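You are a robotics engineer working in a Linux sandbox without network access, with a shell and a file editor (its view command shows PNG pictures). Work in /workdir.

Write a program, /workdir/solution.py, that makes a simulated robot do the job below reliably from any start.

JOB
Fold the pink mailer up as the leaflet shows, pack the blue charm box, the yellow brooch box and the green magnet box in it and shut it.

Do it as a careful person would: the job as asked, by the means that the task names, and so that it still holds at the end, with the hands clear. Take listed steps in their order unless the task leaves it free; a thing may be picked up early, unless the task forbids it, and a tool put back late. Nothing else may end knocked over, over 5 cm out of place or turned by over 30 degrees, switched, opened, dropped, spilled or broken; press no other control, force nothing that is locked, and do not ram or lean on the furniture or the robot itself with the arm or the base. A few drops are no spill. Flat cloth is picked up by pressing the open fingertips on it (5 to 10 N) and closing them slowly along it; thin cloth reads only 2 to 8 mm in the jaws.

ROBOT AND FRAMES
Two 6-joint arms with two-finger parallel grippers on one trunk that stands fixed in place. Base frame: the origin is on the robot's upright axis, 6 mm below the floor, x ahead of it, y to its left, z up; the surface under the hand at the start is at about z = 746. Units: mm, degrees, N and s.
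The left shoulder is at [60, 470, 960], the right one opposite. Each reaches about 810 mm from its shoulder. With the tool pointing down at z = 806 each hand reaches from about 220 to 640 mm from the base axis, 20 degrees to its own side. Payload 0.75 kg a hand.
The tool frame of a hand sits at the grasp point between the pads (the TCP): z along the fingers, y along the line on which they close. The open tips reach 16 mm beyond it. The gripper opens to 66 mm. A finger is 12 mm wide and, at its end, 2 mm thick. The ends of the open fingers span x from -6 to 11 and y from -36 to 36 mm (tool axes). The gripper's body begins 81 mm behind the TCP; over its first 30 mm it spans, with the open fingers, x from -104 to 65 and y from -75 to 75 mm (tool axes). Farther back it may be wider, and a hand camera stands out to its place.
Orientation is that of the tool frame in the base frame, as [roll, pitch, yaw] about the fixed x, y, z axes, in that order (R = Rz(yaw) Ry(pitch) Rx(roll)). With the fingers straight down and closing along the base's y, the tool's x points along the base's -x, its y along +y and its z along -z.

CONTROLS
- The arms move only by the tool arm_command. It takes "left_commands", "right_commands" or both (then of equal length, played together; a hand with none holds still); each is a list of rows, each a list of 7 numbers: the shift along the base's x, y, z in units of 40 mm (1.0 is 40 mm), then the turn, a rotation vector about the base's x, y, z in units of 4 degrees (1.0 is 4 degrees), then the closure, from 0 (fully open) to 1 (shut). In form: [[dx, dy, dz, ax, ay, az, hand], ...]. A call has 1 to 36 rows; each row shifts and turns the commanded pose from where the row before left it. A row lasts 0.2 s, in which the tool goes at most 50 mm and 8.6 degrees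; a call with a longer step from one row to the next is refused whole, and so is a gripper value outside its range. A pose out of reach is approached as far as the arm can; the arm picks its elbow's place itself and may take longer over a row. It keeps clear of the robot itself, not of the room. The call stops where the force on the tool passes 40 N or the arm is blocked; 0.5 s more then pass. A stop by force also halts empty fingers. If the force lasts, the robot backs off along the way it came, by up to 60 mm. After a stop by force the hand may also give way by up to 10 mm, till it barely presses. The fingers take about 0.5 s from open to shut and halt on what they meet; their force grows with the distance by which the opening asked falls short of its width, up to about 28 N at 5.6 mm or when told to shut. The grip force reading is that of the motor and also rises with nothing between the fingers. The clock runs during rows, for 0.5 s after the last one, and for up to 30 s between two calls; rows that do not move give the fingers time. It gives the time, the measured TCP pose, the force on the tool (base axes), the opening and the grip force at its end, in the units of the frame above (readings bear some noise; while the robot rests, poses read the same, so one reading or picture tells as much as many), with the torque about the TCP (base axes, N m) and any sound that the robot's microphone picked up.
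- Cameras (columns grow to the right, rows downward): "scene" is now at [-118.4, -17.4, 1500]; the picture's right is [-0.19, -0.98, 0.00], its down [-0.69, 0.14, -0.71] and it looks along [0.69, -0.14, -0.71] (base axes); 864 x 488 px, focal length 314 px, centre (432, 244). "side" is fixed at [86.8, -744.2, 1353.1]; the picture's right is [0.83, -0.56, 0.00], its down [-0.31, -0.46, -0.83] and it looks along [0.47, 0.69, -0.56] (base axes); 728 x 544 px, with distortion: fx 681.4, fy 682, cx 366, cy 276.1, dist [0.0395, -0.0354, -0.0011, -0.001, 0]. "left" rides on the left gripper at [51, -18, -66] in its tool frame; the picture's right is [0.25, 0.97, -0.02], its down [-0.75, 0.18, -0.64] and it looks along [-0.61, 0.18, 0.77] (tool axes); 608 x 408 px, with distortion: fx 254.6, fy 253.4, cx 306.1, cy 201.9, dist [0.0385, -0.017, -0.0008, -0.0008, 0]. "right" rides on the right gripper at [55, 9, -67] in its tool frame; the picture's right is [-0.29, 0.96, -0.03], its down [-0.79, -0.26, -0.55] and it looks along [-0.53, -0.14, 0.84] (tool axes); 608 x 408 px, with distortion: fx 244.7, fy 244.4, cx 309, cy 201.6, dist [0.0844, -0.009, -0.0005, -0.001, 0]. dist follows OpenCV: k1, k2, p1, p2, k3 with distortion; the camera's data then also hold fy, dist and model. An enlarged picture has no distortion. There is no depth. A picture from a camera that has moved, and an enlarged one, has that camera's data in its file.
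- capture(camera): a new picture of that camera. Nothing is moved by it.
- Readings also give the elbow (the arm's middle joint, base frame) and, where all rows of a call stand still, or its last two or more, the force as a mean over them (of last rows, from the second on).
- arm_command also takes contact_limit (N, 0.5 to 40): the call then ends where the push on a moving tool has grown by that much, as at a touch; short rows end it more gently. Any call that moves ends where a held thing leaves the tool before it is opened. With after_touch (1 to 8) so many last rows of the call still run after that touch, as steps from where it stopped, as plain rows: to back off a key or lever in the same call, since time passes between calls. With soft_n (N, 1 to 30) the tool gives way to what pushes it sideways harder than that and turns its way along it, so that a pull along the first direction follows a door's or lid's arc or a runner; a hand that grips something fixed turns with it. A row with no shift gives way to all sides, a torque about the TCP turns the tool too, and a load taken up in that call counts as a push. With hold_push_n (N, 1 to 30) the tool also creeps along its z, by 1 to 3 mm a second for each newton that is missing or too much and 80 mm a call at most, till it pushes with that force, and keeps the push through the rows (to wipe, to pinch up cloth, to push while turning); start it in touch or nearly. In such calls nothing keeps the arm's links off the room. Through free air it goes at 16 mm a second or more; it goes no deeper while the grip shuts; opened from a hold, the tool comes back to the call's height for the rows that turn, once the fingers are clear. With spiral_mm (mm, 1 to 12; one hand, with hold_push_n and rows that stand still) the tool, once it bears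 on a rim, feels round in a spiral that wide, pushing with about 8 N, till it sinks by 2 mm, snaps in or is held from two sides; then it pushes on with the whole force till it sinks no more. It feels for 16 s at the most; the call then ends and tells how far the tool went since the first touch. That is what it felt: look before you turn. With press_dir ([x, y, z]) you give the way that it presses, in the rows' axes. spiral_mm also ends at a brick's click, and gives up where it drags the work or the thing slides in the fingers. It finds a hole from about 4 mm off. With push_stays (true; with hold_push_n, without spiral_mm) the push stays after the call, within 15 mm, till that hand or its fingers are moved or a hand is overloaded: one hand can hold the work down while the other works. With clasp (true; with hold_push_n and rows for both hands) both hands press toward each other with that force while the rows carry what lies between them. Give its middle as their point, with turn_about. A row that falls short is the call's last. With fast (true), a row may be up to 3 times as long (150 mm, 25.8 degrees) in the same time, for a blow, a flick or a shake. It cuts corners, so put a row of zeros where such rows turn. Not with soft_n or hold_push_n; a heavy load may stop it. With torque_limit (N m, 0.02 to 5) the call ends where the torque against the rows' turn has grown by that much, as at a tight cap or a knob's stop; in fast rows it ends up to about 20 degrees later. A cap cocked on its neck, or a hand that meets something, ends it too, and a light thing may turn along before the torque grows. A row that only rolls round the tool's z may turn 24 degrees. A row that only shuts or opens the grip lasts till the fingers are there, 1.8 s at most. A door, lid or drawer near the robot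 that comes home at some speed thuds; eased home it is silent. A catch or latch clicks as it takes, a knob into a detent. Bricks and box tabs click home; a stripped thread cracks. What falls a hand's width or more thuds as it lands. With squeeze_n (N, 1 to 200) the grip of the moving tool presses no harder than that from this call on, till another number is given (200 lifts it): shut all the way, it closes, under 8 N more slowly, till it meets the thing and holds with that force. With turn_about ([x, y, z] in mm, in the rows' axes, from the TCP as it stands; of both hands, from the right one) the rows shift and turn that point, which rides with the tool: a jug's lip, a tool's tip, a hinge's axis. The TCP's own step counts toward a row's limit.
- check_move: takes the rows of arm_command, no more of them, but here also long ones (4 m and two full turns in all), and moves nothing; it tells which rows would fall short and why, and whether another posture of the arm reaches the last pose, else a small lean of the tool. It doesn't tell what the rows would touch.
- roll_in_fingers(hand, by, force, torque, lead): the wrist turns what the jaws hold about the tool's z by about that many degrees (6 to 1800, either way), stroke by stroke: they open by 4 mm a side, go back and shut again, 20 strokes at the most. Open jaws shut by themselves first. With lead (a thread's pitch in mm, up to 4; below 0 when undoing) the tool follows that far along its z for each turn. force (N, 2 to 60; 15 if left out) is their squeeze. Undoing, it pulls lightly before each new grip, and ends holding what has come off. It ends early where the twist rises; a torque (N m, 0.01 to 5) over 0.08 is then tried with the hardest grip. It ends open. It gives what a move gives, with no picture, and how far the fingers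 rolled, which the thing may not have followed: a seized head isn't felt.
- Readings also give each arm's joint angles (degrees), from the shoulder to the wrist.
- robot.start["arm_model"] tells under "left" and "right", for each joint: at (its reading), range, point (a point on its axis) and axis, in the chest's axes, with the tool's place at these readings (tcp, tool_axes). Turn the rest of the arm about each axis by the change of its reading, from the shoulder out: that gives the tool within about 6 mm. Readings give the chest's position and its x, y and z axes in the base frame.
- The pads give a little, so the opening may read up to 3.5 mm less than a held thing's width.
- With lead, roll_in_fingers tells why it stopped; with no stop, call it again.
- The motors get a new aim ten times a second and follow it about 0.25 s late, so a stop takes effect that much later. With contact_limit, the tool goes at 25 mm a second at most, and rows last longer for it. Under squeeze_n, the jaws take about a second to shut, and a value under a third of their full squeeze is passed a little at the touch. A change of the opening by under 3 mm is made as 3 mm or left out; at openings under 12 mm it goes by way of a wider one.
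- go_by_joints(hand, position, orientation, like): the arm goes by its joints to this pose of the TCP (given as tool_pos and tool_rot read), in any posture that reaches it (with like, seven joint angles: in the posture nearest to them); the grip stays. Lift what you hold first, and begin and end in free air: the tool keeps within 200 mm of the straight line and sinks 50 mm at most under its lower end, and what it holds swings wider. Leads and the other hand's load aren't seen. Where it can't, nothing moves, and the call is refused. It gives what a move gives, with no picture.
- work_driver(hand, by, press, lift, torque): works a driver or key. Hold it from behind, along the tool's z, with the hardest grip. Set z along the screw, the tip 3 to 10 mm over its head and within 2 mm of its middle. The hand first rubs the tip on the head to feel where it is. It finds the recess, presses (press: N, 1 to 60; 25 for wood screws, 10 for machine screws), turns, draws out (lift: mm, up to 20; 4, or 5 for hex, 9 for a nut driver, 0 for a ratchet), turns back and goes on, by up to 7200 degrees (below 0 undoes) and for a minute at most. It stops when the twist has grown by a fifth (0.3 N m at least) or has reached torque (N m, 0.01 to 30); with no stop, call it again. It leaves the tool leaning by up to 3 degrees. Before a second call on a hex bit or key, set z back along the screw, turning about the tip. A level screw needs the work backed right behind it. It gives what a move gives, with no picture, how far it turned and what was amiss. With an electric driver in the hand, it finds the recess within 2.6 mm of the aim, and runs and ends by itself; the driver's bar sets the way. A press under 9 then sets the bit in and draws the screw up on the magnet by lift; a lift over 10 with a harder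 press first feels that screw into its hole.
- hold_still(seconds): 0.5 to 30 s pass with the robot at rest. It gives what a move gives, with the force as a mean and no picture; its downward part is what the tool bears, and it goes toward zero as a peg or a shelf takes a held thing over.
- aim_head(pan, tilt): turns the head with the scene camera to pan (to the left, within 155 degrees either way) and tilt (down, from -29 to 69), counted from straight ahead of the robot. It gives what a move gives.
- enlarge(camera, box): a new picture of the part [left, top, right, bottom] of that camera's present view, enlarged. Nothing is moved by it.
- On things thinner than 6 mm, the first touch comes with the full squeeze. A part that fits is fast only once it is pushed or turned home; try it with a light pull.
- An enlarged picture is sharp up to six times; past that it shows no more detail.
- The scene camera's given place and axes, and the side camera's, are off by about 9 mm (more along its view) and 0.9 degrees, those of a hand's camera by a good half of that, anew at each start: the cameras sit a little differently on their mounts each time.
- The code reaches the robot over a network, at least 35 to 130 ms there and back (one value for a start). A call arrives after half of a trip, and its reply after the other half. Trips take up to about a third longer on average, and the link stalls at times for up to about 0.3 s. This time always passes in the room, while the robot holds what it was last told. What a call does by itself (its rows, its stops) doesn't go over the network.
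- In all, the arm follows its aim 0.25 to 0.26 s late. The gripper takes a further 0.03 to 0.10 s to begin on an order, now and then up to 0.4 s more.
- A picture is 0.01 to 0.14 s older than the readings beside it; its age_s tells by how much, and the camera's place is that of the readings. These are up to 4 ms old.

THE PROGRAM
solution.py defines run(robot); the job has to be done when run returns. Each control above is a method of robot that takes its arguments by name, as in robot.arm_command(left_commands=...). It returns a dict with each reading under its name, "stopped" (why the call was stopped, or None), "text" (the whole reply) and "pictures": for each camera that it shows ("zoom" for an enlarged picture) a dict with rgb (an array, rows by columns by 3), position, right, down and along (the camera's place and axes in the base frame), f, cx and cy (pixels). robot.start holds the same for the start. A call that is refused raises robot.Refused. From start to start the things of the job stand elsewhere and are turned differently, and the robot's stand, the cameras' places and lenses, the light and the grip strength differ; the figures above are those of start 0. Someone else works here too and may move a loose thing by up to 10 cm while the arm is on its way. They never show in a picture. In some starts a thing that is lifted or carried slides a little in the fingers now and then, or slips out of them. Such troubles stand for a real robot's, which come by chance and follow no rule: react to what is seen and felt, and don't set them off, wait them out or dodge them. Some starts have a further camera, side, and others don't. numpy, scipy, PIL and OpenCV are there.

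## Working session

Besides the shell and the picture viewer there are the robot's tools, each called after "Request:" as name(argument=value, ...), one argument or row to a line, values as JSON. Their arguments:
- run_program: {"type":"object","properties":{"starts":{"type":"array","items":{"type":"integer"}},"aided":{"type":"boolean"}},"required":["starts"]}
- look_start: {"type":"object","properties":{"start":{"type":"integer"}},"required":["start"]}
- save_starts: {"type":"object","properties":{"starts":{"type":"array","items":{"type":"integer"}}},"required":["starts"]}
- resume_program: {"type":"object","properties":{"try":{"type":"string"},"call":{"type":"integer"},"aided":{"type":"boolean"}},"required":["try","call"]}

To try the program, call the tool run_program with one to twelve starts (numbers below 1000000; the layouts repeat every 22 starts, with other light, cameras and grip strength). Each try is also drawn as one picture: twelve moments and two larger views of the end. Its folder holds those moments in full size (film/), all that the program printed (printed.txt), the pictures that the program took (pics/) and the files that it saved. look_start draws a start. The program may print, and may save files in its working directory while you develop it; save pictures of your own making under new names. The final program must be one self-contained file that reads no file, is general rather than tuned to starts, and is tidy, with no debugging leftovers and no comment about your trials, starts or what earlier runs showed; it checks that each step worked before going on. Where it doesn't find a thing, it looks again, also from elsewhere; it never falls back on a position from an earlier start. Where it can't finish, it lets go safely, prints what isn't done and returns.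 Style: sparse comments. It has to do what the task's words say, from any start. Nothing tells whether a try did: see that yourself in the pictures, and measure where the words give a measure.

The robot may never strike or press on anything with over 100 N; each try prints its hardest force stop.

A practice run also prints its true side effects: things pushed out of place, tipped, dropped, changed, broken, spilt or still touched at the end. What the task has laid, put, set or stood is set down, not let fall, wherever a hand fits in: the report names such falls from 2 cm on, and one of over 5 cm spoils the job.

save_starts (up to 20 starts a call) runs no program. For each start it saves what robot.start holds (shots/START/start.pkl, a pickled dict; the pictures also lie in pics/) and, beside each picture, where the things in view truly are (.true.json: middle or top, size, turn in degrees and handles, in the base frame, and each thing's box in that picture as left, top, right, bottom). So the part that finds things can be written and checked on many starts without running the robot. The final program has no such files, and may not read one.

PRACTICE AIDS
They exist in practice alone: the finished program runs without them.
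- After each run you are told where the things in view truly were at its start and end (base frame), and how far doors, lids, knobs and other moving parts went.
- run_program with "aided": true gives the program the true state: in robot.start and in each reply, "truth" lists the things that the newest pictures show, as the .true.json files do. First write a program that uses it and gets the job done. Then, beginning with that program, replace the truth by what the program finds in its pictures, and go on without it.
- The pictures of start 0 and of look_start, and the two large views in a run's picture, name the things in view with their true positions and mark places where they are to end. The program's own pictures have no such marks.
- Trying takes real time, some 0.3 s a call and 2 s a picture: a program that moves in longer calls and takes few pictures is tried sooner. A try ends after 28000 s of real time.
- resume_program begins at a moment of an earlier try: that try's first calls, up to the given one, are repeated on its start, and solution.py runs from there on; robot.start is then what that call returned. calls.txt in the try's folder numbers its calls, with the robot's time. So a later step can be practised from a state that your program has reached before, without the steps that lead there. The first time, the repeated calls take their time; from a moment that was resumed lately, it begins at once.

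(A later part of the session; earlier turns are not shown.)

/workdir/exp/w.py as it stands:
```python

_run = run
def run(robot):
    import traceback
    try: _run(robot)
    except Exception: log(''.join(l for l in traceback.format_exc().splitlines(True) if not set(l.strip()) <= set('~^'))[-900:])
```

View /workdir/pics/s.png

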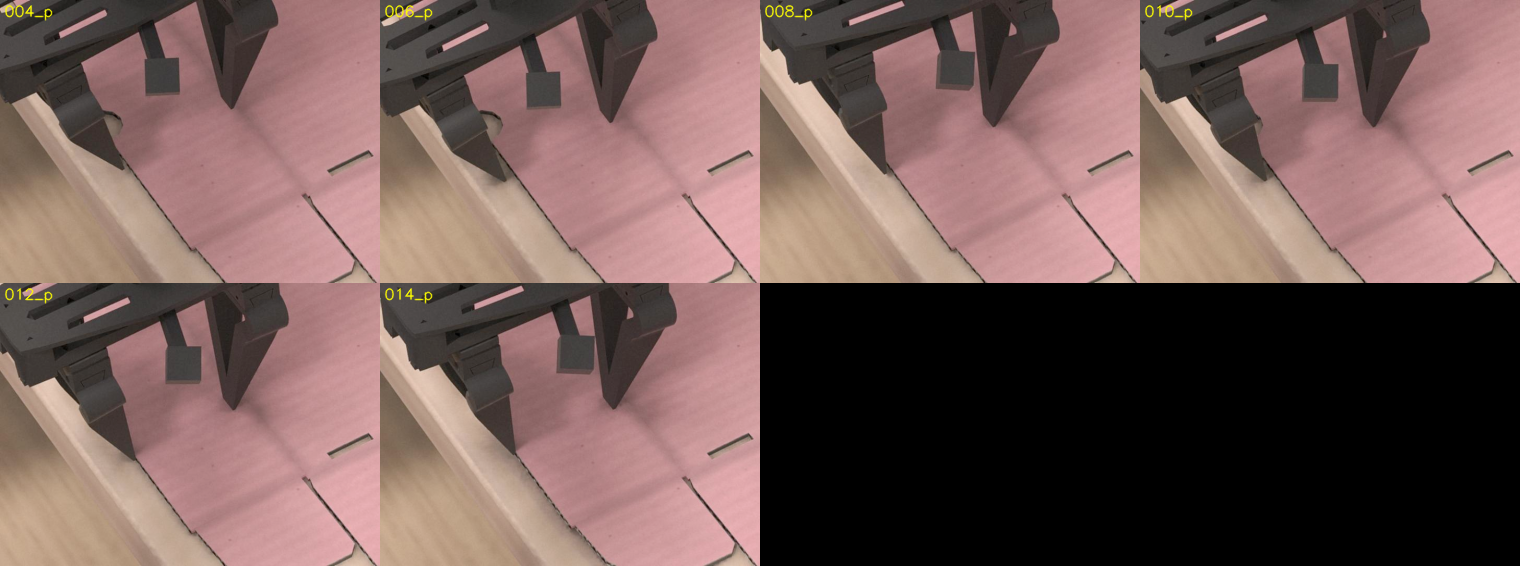

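```bash
cd /workdir && ls && wc -l src/*.py exp/*.py && cat b.sh l.sh s.sh r.sh && cat src/a_arm.py
```

```text
__pycache__
b.sh
dev
exp
l.sh
pics
r.sh
runs
s.sh
shots
solution.py
src
start0
   321 src/a_arm.py
   319 src/b_vis.py
    95 src/c_box.py
   182 src/d_plan.py
    71 src/dbg.py
   143 src/e_see.py
   345 src/f_fold.py
    65 src/g_pack.py
   206 src/h_job.py
    28 src/kin0.py
    16 src/vis0.py
    35 exp/cal.py
     3 exp/e.py
     8 exp/e1.py
    14 exp/e2.py
    57 exp/e3.py
    21 exp/e4.py
    24 exp/e5.py
    27 exp/e6.py
    15 exp/e7.py
    37 exp/e8.py
    46 exp/h.py
    25 exp/t2.py
     6 exp/w.py
  2109 total
#!/bin/bash
cd /workdir; cat src/[a-z]_*.py src/dbg.py "$@" exp/w.py > solution.py; python3 -m py_compile solution.py
#!/bin/bash
cd /workdir/runs; n=${2:-$(ls | cut -d_ -f1 | sort -n | tail -1)}; for d in ${n}_start${1:-*}; do echo "== $d"; cat $d/log.txt | grep -v '^cal .* 9 \|^M0\|^  File\|^    [a-z]*[:. ]' | awk '/^> /{l=substr($0,3); gsub(/the /,"",l); next} /^  c[0-9]/{sub(/^ /,l); l=""} {print}' | cut -c1-170; done
#!/bin/bash
# contact sheet of the snaps of the last run: s.sh cols width from to [run]
cd /workdir/dev; python3 -c "
from util import *
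d='/workdir/runs/$5' if '$5' else last()
f=sorted(glob.glob(d+'/s*.jpg'))[${3:-0}:${4:-99}]
sheet([(255*(np.array(Image.open(i))/255.)**.8).astype('u1') for i in f],'/workdir/pics/s.png',${1:-4},${2:-360},[os.path.basename(i)[1:-4] for i in f])"
#!/bin/bash
cd /workdir; python3 ${1:-dev/t.py} "${@:2}" 2>&1 | grep -v '^  File\|~~\|\^^'
"""Folds a roll-end mailer, packs three small boxes in it and shuts it.

Lengths are in mm and angles in degrees. The world frame is the base frame with z = 0 on the table.
"""
import re
from collections import Counter, namedtuple
from copy import copy

import cv2
import numpy as np
from scipy.optimize import least_squares
from scipy.sparse.csgraph import dijkstra
from scipy.spatial import cKDTree
from scipy.spatial.transform import Rotation

TABLE = np.array([0.0, 0.0, 742.0])  # first guess only; the cameras measure the true height
X, Y, Z = np.eye(3)


class Trouble(Exception):
    """A step did not work."""


class OutOfReach(Trouble):
    """A path leaves the arm's range."""


def vec(*values):
    return np.array(values, float)


def unit(v):
    return v / (np.linalg.norm(v, axis=-1, keepdims=True) + 1e-12)


def cs(angle):
    return np.cos(np.radians(angle)), np.sin(np.radians(angle))


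def bearing(y, x):
    return np.degrees(np.arctan2(y, x))


def wrap(angle, period=360):
    return (angle + period / 2) % period - period / 2


def about(axis, angle):
    """The rotation about a unit axis, for one angle or an array of them."""
    c, s = cs(np.asarray(angle, float)[..., None, None])
    K = np.array([[0, -axis[2], axis[1]], [axis[2], 0, -axis[0]], [-axis[1], axis[0], 0]])
    return np.eye(3) + s * K + (1 - c) * (K @ K)


def ry(angle):
    return about(Y, angle)


def rz(angle):
    return about(Z, angle)


def turn(rotvec):
    return cv2.Rodrigues(np.radians(np.asarray(rotvec, float)))[0]


def rotvec(R):
    return Rotation.from_matrix(R).as_rotvec(degrees=True)


def apply(frame, points):
    return np.asarray(points, float) @ frame[1].T + frame[0]


def compose(a, b):
    return apply(a, b[0]), a[1] @ b[1]


def invert(frame):
    return -frame[0] @ frame[1], frame[1].T


# ---------------------------------------------------------------- arms

UPPER_ARM, CRANK, FOREARM, HAND = 305.94, 11.31, 300.0, 199.7
TIP = vec(2.85, 0, 16)  # midway between the fingers' ends, from the TCP
OPEN = 66.0
DOWN = ry(180)
STIFFNESS = vec(130, 190, 260, 45, 55, 30)  # N m / rad
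JOINT_LOW = vec(-170, -100, 35, -171, -102, -171)
JOINT_HIGH = vec(170, 67, 160, 171, 123, 171)
Way = namedtuple("Way", "p R gap push", defaults=(None, np.zeros(3)))


def chain(q, side):
    """The TCP's pose, and each joint's axis and place."""
    q = np.moveaxis(q, -1, 0)
    waist = rz(side * q[0])
    shoulder = vec(60, -470 * side, 960) + 0 * waist[..., 0]
    elbow = shoulder + (waist @ ry(q[1] + CRANK))[..., 2] * UPPER_ARM
    fore = waist @ ry(q[1] + q[2]) @ rz(side * q[3])
    wrist = elbow + fore[..., 2] * FOREARM
    R = fore @ ry(q[4]) @ rz(side * q[5])
    axes = [side * waist[..., 2], waist[..., 1], waist[..., 1], side * fore[..., 2], fore[..., 1], side * R[..., 2]]
    places = [shoulder, shoulder, elbow, wrist, wrist, wrist]
    return wrist + R[..., 2] * HAND, R, np.stack(axes, -2), np.stack(places, -2)


def solve_joints(p, R, side, near=None):
    x, y, z = np.moveaxis(p - R[..., 2] * HAND - vec(60, -470 * side, 960), -1, 0)
    d = np.sqrt(x * x + y * y + z * z)
    heading, slope = bearing(y, x), bearing(np.hypot(x, y), z)
    a, b = (np.degrees(np.arccos(np.clip((m * m + d * d - n * n) / (2 * m * d), -1, 1)))
            for m, n in ((UPPER_ARM, FOREARM), (FOREARM, UPPER_ARM)))
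    W = np.moveaxis(ry(-slope - b) @ rz(-heading) @ R, (-2, -1), (0, 1))
    q = np.stack([side * heading, slope - a - CRANK, a + b + CRANK, side * bearing(W[1, 2], W[0, 2]),
                  bearing(np.hypot(W[0, 2], W[1, 2]), W[2, 2]), side * bearing(W[2, 1], -W[2, 0])], -1)
    if near is None:
        return q
    options = [near + wrap(o - near) for o in (q, q * [1, 1, 1, 1, -1, 1] + [0, 0, 0, 180, 0, 180])]
    return min(options, key=lambda o: np.abs(o - near).sum())


def joint_margin(q):
    return np.minimum(q - JOINT_LOW, JOINT_HIGH - q).min(-1)


class Servo:
    """Learns how far the soft joints trail their command, and leads them by that much."""

    def __init__(self, side):
        self.side = side
        # the command's offset (6), the joints' dead bands (6), their sag (5), the band's growth with load
        self.state = np.r_[np.zeros(6), 0.16, 0.65, 0.45, 0.12, 0.2, 0.2, -0.2, -0.12, 0, 0, 0, 0.06]
        self.cov = np.diag(np.r_[4, 4, 6, 1, 1, 1, 0.07, 0.25, 0.15, 0.1, 0.1, 0.1,
                                 0.08, 0.08, 0.5, 0.5, 1, 0.02] ** 2)

    def terms(self, q, sense):
        """Maps the state to the lead of the TCP's position and orientation."""
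        p, R, axes, places = chain(q, self.side)
        J = np.r_[np.radians(np.cross(axes, p - places)).T, axes.T]
        load = np.zeros(6)
        for mass, centre, n in ((0.8, 0.35 * places[1] + 0.65 * places[2], 2), (0.7, places[2:4].mean(0), 3),
                                (0.75, places[3] + R @ [-20, 0, 100], 6)):
            load[:n] -= 0.00981 * mass * np.cross(axes, centre - places)[:n, 2]
        offset = np.eye(6)
        offset[3:, 3:] = R
        return np.c_[offset, J * sense, (J * load)[:, 1:], J[:, 1] * sense[1] * abs(load[1])]

    def command(self, q, sense):
        p, R = chain(q, self.side)[:2]
        lead = self.terms(q, sense) @ self.state
        return p + lead[:3], turn(lead[3:]) @ R

    def give(self, q, push):
        """How far the joints yield when the fingers' ends push with this force."""
        p, R, axes, places = chain(q, self.side)
        return np.degrees(np.cross(axes, p + R @ TIP - places) @ push / 1000 / STIFFNESS)

    def drift(self, mm):
        self.cov[:6, :6] += np.diag([mm ** 2] * 3 + [(mm / 7) ** 2] * 3)

    def learn(self, q, sense, reached):
        p, R = chain(q, self.side)[:2]
        H = self.terms(q, sense)
        self.drift(max(0, np.linalg.norm(p - reached[0]) - 5))
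        gain = self.cov @ H.T @ np.linalg.inv(H @ self.cov @ H.T + np.diag([0.7, 0.7, 1.0] + [0.06] * 3))
        self.state += gain @ np.r_[p - reached[0], rotvec(R @ reached[1].T)]
        self.cov -= gain @ H @ self.cov


class Arm:
    """One arm. Its poses are those of the point between the fingers' ends, in the world frame."""

    def __init__(self, robot, name):
        self.robot, self.name = robot, name
        self.side = 1 if name == "right" else -1
        self.base = (-TABLE, np.eye(3))
        self.zeros = np.zeros(6)
        self.mount = self.wide = self.partner = None
        self.servo = Servo(self.side)
        self.note(robot.start)
        self.goal, self.sense = self.joints.copy(), np.zeros(6)
        self.sent = self.servo.command(self.goal, self.sense)
        self.gap, self.squeeze, self.push = OPEN, 200, np.zeros(3)
        self.clicks, self.loaded = 0, False

    def note(self, reply):
        self.reply = reply
        self.reading = (vec(*reply[self.name + "_tool_pos"]),
                        Rotation.from_euler("xyz", reply[self.name + "_tool_rot"], degrees=True).as_matrix())
        self.joints = solve_joints(*self.reading, self.side, np.delete(reply[self.name + "_joint angles"], 2))
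        self.width = reply[self.name + "_grip_width"]

    def forward(self, q):
        p, R = chain(q + self.zeros, self.side)[:2]
        return compose(self.base, (p + R @ TIP, R))

    def inverse(self, p, R, near=None):
        p, R = compose(invert(self.base), (p - R @ TIP, R))
        return solve_joints(p, R, self.side, near) - self.zeros

    @property
    def pose(self):
        return self.forward(self.joints)

    @property
    def aim(self):
        return self.forward(self.goal)

    @property
    def shoulder(self):
        return apply(self.base, vec(60, -470 * self.side, 960))

    def trace(self, path, q):
        """Joint angles, opening and push in small steps along a list of Way."""
        extra = np.r_[self.gap, self.push]
        steps = [np.r_[q, extra]]
        p0, R0 = self.forward(q)
        for p, R, gap, push in path:
            swing, new = rotvec(R @ R0.T), np.r_[extra[0] if gap is None else gap, push]
            n = int(max(np.linalg.norm(p - p0) / 8, np.linalg.norm(swing) / 3)) + 1
            for t in np.arange(1, n + 1) / n:
                q = self.inverse(p0 + (p - p0) * t, turn(swing * t) @ R0, q)
                steps.append(np.r_[q, extra + (new - extra) * t])
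            p0, R0, extra = p, R, new
        return np.array(steps)

    def move(self, path, speed=60, free=False):
        """Follows a path; free says that it ends in the air."""
        steps = self.trace(path, self.goal)
        if joint_margin(steps[1:, :6]).min() < -1.5:
            raise OutOfReach(f"the {self.name} arm cannot follow its path")
        self.play(steps, speed, free)

    def play(self, steps, speed, free):
        points, R = map(np.array, zip(*map(self.forward, steps[:, :6])))
        change = np.abs(np.diff(steps, axis=0))
        spans = np.max([np.linalg.norm(np.diff(points, axis=0), axis=1) / speed,
                        np.linalg.norm(rotvec(R[1:] @ np.swapaxes(R[:-1], 1, 2)), axis=1) / 39,
                        change[:, :6].max(axis=1) / min(34.0, 10 + speed / 3),
                        change[:, 6] / 60, change[:, 7:].max(axis=1) / 15], axis=0) + 1e-6
        clock = np.r_[0, np.cumsum(spans)]
        n = int(clock[-1] / 0.2) + 3
        pace = np.minimum(1, np.minimum(np.arange(1, n + 1) / 2, (np.arange(n, 0, -1) - 0.6) / 3))
        commands, last = [], self.goal + self.servo.give(self.goal, self.push)
        for t in np.cumsum(pace) / pace.sum() * clock[-1]:
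            step = vec(*(np.interp(t, clock, column) for column in steps.T))
            self.goal, self.push = step[:6], step[7:]
            gap = 0 if step[6] < 4 else OPEN if step[6] > OPEN - 3.2 else step[6]
            if abs(gap - self.gap) > 3.1:
                self.gap = gap
            q = self.goal + self.servo.give(self.goal, self.push)
            self.sense, last = np.clip(self.sense + (q - last) / 0.06, -1, 1), q
            commands.append((*self.servo.command(q, self.sense), self.gap))
        self.send(commands + commands[-1:])
        self.goal = solve_joints(*chain(self.goal, self.side)[:2], self.side, self.joints)
        if free:
            self.servo.learn(self.goal, self.sense, self.reading)

    def row_to(self, p, R, gap):
        shift, swing = p - self.sent[0], rotvec(R @ self.sent[1].T)
        share = 1 / max(1, np.linalg.norm(shift) / 48, np.linalg.norm(swing) / 8.4)
        self.sent = (self.sent[0] + shift * share, turn(swing * share) @ self.sent[1])
        return np.r_[shift * share / 40, swing * share / 4, np.clip(1 - gap / OPEN, 0, 1)].tolist()

    def send(self, commands):
        while commands:
            count = -(-len(commands) // (len(commands) // 36 + 1))
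            rows = [self.row_to(*command) for command in commands[:count]]
            self.note(self.robot.arm_command(**{self.name + "_commands": rows}, squeeze_n=self.squeeze))
            self.clicks += self.reply["text"].count("click")
            self.servo.drift(20 if "out of reach" in self.reply["text"] else 0.5)
            if why := self.reply["stopped"]:
                count = int((re.findall(r"row (\d+)", why) or [count])[0])
                log('   stop', self.reply['left_force'], self.reply['right_force'])
                self.partner.follow_stop(self.reply)
                self.sent = self.servo.command(self.joints, np.zeros(6))
                self.servo.drift(8)
                if "left the tool" not in why or commands[count - 1][2] == 0:
                    self.goal, self.gap = self.joints.copy(), commands[count - 1][2]
                    self.sense, self.push = np.zeros(6), np.zeros(3)
                    raise Trouble(f"the {self.name} arm was {why}")
            commands = commands[count:]

    def follow_stop(self, reply):
        """A stop of the other arm may have taken away this one's push, too; if so, builds it up again."""
        self.note(reply)
        self.servo.drift(6)
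        if self.push.any() and reply[self.name + "_force"][2] < -0.5 * self.push[2]:
            way = Way(*self.aim, push=self.push)
            self.sent, self.push = self.servo.command(self.joints, np.zeros(6)), np.zeros(3)
            self.move([way])

    def grip(self, gap):
        self.gap = gap
        self.send([(*self.sent, gap)] * 2)

    def shift(self, by, speed=60, free=True):
        p, R = self.aim
        return self.move([Way(p + by, R)], speed, free)

    def swing(self, p, R, gap=None, q=None):
        """Goes through free air by the joints, raised where that way would sag."""
        q = self.inverse(p, R) if q is None else q
        if joint_margin(q) < -1.5:
            raise OutOfReach(f"the {self.name} arm cannot reach its aim")
        start = self.aim[0]
        steps = np.linspace(np.r_[self.goal, self.gap, self.push], np.r_[q, self.gap if gap is None else gap, 0, 0, 0], 30)
        for step, on_line in zip(steps[1:], np.linspace(start, p, 30)[1:]):
            for _ in range(4):
                tcp, _, axes, places = chain(step[:6], self.side)
                J = np.radians(np.cross(axes[:3], tcp - places[:3])).T
                step[:3] += np.linalg.solve(J.T @ J + 0.3 * np.eye(3), J.T @ (on_line - self.forward(step[:6])[0]))
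                step[:3] = np.clip(step[:3], JOINT_LOW[:3] - 1.5, JOINT_HIGH[:3] + 1.5)
        self.play(steps, 180, True)

    def park(self):
        self.swing(vec(330, -500 * self.side, 300), DOWN, OPEN)
```

```bash
cd /workdir && cat src/c_box.py src/d_plan.py
```

```text
# ---------------------------------------------------------------- the mailer

SIDES = {1: "left", -1: "right"}
ENDS = {1: "back", -1: "front"}


class Panel:
    """One panel of the blank. Its crease runs through origin, across the direction out."""

    def __init__(self, parent, origin, out, outline):
        self.parent, self.origin, self.out = parent, vec(*origin, 0), out
        self.axis = np.cross(out, Z)
        hull = cv2.convexHull(np.float32(outline))[:, 0].astype(float)
        self.outline = np.c_[hull, np.zeros(len(hull))]
        self.length = ((self.outline - self.origin) @ out).max()
        grid = np.mgrid[tuple(slice(a + 2, b, 5) for a, b in zip(hull.min(0), hull.max(0)))].reshape(2, -1).T
        inner = [(u, v, 0) for u, v in grid if cv2.pointPolygonTest(np.float32(hull), (u, v), False) > 0]
        rim = [np.linspace(a, b, int(np.linalg.norm(b - a) / 4) + 2)
               for a, b in zip(self.outline, np.roll(self.outline, 1, axis=0))]
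        self.cloud = np.concatenate([inner] + rim)


def make_panels():
    """The flat blank: x runs from the middle of its bottom towards the lid, y to the left."""
    def across(*half):
        return [(u, s * v) for u, v in half for s in SIDES]

    panels = {"bottom": Panel(None, (0, 0), X, across((-56.5, 93.3), (56.5, 93.3))),
              "front wall": Panel("bottom", (-56.5, 0), -X, across((-56.5, 90.5), (-119.5, 90.5))),
              "back wall": Panel("bottom", (56.5, 0), X, across((56.5, 90.5), (119.5, 90.5))),
              "lid": Panel("back wall", (119.5, 0), X, across((119.5, 83), (229.3, 83))),
              "tuck flap": Panel("lid", (229.3, 0), X, across((229.3, 77.5), (269, 77.5), (281, 72.5), (286, 60)))}
    ear = [(60, 89.8), (117.4, 89.8), (115.5, 118), (101.6, 142.6), (64, 142.6)]
    wing = [(123.5, 82), (128, 101.8), (140.6, 116.4), (155.2, 127.8), (168.8, 136.2), (203.8, 136.2), (222.6, 82)]
    for s, side in SIDES.items():
        for name, parent, outline in (
                ("front ear", "front wall", [(-u, v) for u, v in ear]),
                ("back ear", "back wall", ear),
                ("outer wall", "bottom", [(-58, 93.3), (58, 93.3), (58, 156.3), (-58, 156.3)]),
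                ("wall top", side + " outer wall", [(-58, 156.3), (58, 156.3), (54, 163.2), (-54, 163.2)]),
                ("inner wall", side + " wall top", [(-53.9, 163.2), (53.9, 163.2), (50.9, 224.3), (-50.9, 224.3)]),
                ("lid wing", "lid", wing)):
            panels[f"{side} {name}"] = Panel(parent, (0, s * outline[0][1]), s * Y, [(u, s * v) for u, v in outline])
    return panels


PANELS = make_panels()


class Mailer:
    """The mailer's place on the table and the angles of its creases."""

    def __init__(self, place, angles=None):
        self.place = place
        self.angles = {name: 0.0 for name in list(PANELS)[1:]} | (angles or {})
        self.frames = {"bottom": compose(place, (Z * BOARD / 2, np.eye(3)))}

    def __getitem__(self, name):
        return self.angles[name]

    def bent(self, angles):
        return Mailer(self.place, self.angles | angles)

    def moved(self, place):
        return Mailer(place, self.angles)

    def shifted(self, x, y, swing):
        return self.moved((self.place[0] + (x, y, 0), rz(self.heading + swing)))

    def frame(self, name):
        """Takes points of a panel from the flat blank to the world."""
        if name not in self.frames:
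            panel = PANELS[name]
            R = about(panel.axis, self[name])
            self.frames[name] = compose(self.frame(panel.parent), (panel.origin - R @ panel.origin, R))
        return self.frames[name]

    def at(self, name, *point):
        return apply(self.frame(name), point)

    def normal(self, name):
        """The way that a panel's inner face looks."""
        return self.frame(name)[1][:, 2]

    def cloud(self, names=PANELS):
        return np.concatenate([apply(self.frame(name), PANELS[name].cloud) for name in names])

    def corners(self):
        return np.concatenate([apply(self.frame(name), panel.outline) for name, panel in PANELS.items()])

    @property
    def heading(self):
        return bearing(self.place[1][1, 0], self.place[1][0, 0])


# ---------------------------------------------------------------- planning

DECK_FRONT, DECK_TOP = 176, 105
AMPLE, TOO_DEAR = 70, 350
# One moment of a motion: the poses to choose from, and the mailer's shape then.
Key = namedtuple("Key", "p R gap mailer push cost", defaults=(np.zeros(3), 0.0))
Price = namedtuple("Price", "cost joints gap")


class Clutter:
    """How far each spot of the table lies from the sharp edges of the things on it."""
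    CORNER, STEP, SHAPE, HEIGHT = vec(60, -900), 3, (260, 520), 18

    def __init__(self, view, ignored):
        level = np.log(view.plan(self.CORNER, self.SHAPE, self.STEP, 0) + 20)
        edges = np.abs(blur(level, 0.8) - blur(level, 2)).mean(axis=2)
        marks, eye = np.uint8(edges > np.clip(2.5 * np.median(edges), 0.018, 0.03)), view.frame[0]
        for points in ignored:
            hull = cv2.convexHull(self.cells(eye + (points - eye) * eye[2] / (eye[2] - points[:, 2:]))[:, ::-1].copy())
            cv2.polylines(cv2.fillConvexPoly(marks, hull, 0), [hull], True, 0, 7)
        _, labels, stats, _ = cv2.connectedComponentsWithStats(marks)
        marks &= stats[labels, cv2.CC_STAT_AREA] > 25
        self.map = cv2.distanceTransform(1 - marks, cv2.DIST_L2, 3) * self.STEP

    def cells(self, points):
        return np.int32(np.clip((points[..., :2] - self.CORNER) / self.STEP + 0.5, 0, np.subtract(self.SHAPE, 1)))

    def room(self, points):
        cells = self.cells(points)
        return np.hypot(self.map[cells[..., 0], cells[..., 1]], np.clip(points[..., 2] - self.HEIGHT, 0, None))


def way_of(key, i):
    return Way(np.broadcast_to(key.p, key.R.shape[:2])[i], key.R[i], key.gap, key.push)


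def fan(axis, step=6):
    """All hand orientations that close along this axis."""
    z = unit(np.cross(axis, vec(0.3, 0.5, 0.8)))
    z = unit(axis * axis[2] - Z + 1e-6 * z)
    R = about(axis, np.arange(0, 360, step)) @ np.column_stack([np.cross(axis, z), axis, z])
    return np.concatenate([R, R @ rz(180)])


def hand_balls(arm, gap):
    """The hand as balls: centre, radius and the clearance wished for."""
    balls = []
    for back in (7, 13, 20, 28, 37, 47, 59, 73):
        r, y = 0.75 + 0.167 * back, gap / 2 + 1.25 + 0.27 * min(back, 66)
        for x in np.linspace(r - 5.2 - 0.367 * min(back, 68), 5.2 + 0.23 * back - r, 3):
            balls += [(x, s * y, -back, r, back / 7 - 3) for s in (1, -1)]
    balls += [(-3.5, y, -102, 18, 10) for y in range(-60, 61, 20)]
    balls += [(-16, 0, -124, 28, 12), (-60, 0, -133, 26, 12), (-96, 0, -133, 27, 12), (50, 14 * arm.side, -96, 15, 10),
              (0, 0, -170, 36, 15), (0, 0, -212, 38, 15)]
    return np.array(balls + [(x, 0, -4, 24, 10) for x in (-20, 20) if arm.loaded])


def arm_balls(arm, q, gap):
    balls = hand_balls(arm, gap)
    p, R, _, places = chain(q + arm.zeros, arm.side)
    hand = p[..., None, :] + (balls[:, :3] + TIP) @ np.swapaxes(R, -1, -2)
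    t = vec(0.17, 0.34, 0.5)[:, None]
    forearm = places[..., 3:4, :] * (1 - t) + places[..., 2:3, :] * t
    return (apply(arm.base, np.concatenate([hand, forearm], -2)),
            np.r_[balls[:, 3], 32, 32, 32], np.r_[balls[:, 4], 15, 15, 15])


def awkwardness(q):
    return 0.1 * np.clip(12 - joint_margin(q), 0, None) ** 2 + 0.02 * np.clip(25 - np.abs(q[..., 4]), 0, None) ** 3


def line(a, b):
    """Small steps between two postures. Where the wrist is straight, only its bend changes."""
    if a[4] * b[4] < 0 and a[3] != b[3]:
        middle = a + (b - a) * a[4] / (a[4] - b[4])
        bend = np.eye(6)[4] * 12 * np.sign(a[4])
        return np.concatenate([line(a, middle + bend), line(middle + bend, middle - bend), line(middle - bend, b)])
    return np.linspace(a, b, int((np.abs(b - a) / [1.2, 1.2, 1.2, 3, 3, 5]).max()) + 2)


class Bench:
    """Both arms and what they have to keep clear of.

    An action is a generator: it first yields the Price of its motion, and moves only when it is resumed.
    """

    def __init__(self, robot):
        self.robot = robot
        self.left, self.right = Arm(robot, "left"), Arm(robot, "right")
        self.left.partner, self.right.partner = self.right, self.left
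        self.clutter = self.mailer = self.held = None

    def surroundings(self, arm, mailer):
        other = self.left if arm is self.right else self.right
        centres, radii, _ = arm_balls(other, other.goal, other.gap)
        rays = unit(np.random.default_rng(0).normal(size=(40, 3)))
        skin = (centres[:, None] + (radii[:, None, None] + 6) * rays).reshape(-1, 3)
        return cKDTree(np.r_[skin, mailer.cloud()], balanced_tree=False)

    def crowding(self, arm, q, gap, tree, least=-9):
        """By how much each ball comes too near to anything."""
        centres, radii, wished = arm_balls(arm, q, gap)
        x, y, z = np.moveaxis(centres, -1, 0)
        room = np.min([tree.query(centres, eps=0.05, distance_upper_bound=55)[0] - BOARD / 2,
                       z + 2, self.clutter.room(centres),
                       np.maximum(x - DECK_FRONT - arm.base[0][0], z - DECK_TOP),
                       np.maximum(np.hypot(x - arm.shoulder[0], y - arm.shoulder[1]) - 90, z - 250)], axis=0)
        return np.clip(np.maximum(wished, least) + radii - room, 0, None)

    def choose(self, arm, keys):
        """Makes one choice of pose that suits all the keys. Returns a function from a key to its Way."""
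        q = np.array([arm.inverse(key.p, key.R) for key in keys])
        costs = np.where(joint_margin(q) > 0, awkwardness(q) + keys[0].cost, np.inf)
        for cost, key in zip(costs, keys):
            if key.push.any():  # near its shoulder an arm is too stiff to press gently
                cost += np.clip(300 - np.linalg.norm((key.p - arm.shoulder)[..., :2], axis=-1), 0, None) ** 2 / 40
        for t in np.argsort(np.arange(len(keys)) % 5):
            usable = np.flatnonzero(costs.max(0) < TOO_DEAR)
            if len(usable):
                short = self.crowding(arm, q[t, usable], keys[t].gap, self.surroundings(arm, keys[t].mailer)) ** 2
                costs[t, usable] += short.max(-1) + 0.1 * short.sum(-1)
        motion = (np.diff(q, axis=0) ** 2).sum((0, 2)) / 200 + ((q[0] - arm.goal) ** 2).sum(1) / 5000
        best = (costs.sum(0) + motion + 1e6 * (costs.max(0) >= TOO_DEAR)).argmin()
        yield Price(costs[:, best].max(), q[-1, best], keys[-1].gap)
        log_plan(self, arm, keys, [best] * len(keys), costs[:, best])
        return lambda key: way_of(key, best)

    @staticmethod
    def cheapest(actions):
        """The first of these actions that has ample room, else the least cramped one; and its price."""
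        priced = []
        for action in actions:
            price = next(action)
            priced.append((price.cost + 15 * len(priced), action, price))
            if price.cost < AMPLE:
                break
        return min(priced, key=lambda entry: entry[0])[1:]

    def do(self, *actions):
        action, price = self.cheapest(actions)
        if price.cost >= TOO_DEAR:
            raise OutOfReach("the hand has no clear way")
        next(action, None)

    def travel(self, arm, way):
        """Goes by the joints through free air, round whatever is in the way."""
        goal, gap = arm.inverse(way.p, way.R), arm.gap if way.gap is None else way.gap
        for _ in range(4):
            steps = self.route(arm, arm.goal, goal, gap)
            extra = np.linspace(np.r_[arm.gap, arm.push], vec(gap, 0, 0, 0), len(steps))
            arm.play(np.c_[steps, extra], 180, True)
            if np.abs(arm.joints - goal).max() < 20 and np.linalg.norm(arm.pose[0] - way.p) < 6:
                return
            log('   miss', arm.joints, goal, arm.pose[0] - way.p, arm.reply[arm.name + '_force'])
        raise Trouble(f"the {arm.name} hand does not get to its aim")

    def route(self, arm, start, goal, gap):
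        tree, rng = self.surroundings(arm, self.mailer), np.random.default_rng(0)

        def price(a, b):
            q = line(a, b)
            short = self.crowding(arm, q, max(gap, arm.gap), tree, 14).max(-1)
            return len(q) + (short ** 2).sum() + awkwardness(q).sum() / 10

        nodes = [start, goal]
        if price(start, goal) > len(line(start, goal)) + 40:
            for t in np.resize([0, 1, 0.5, 0, 1, 0.25, 0.75], 120):
                p, R = arm.forward(start + (goal - start) * t)
                q = arm.inverse(p + rng.uniform([-70, -70, 20], [30, 70, 170]) - R[:, 2] * rng.uniform(0, 50), R)
                if len(nodes) < 22 and joint_margin(q) > 2 and price(q, q) < 5:
                    nodes.append(q)
        prices = [[price(a, b) + 5 if j < i else 0 for j, b in enumerate(nodes)] for i, a in enumerate(nodes)]
        before = dijkstra(np.array(prices), directed=False, indices=1, return_predecessors=True)[1]
        steps, i = [], 0
        while i != 1:
            steps.append(line(nodes[i], nodes[before[i]]))
            i = before[i]
        steps = np.concatenate(steps)
        log_travel(self, arm, steps, gap, tree)
        return steps
```

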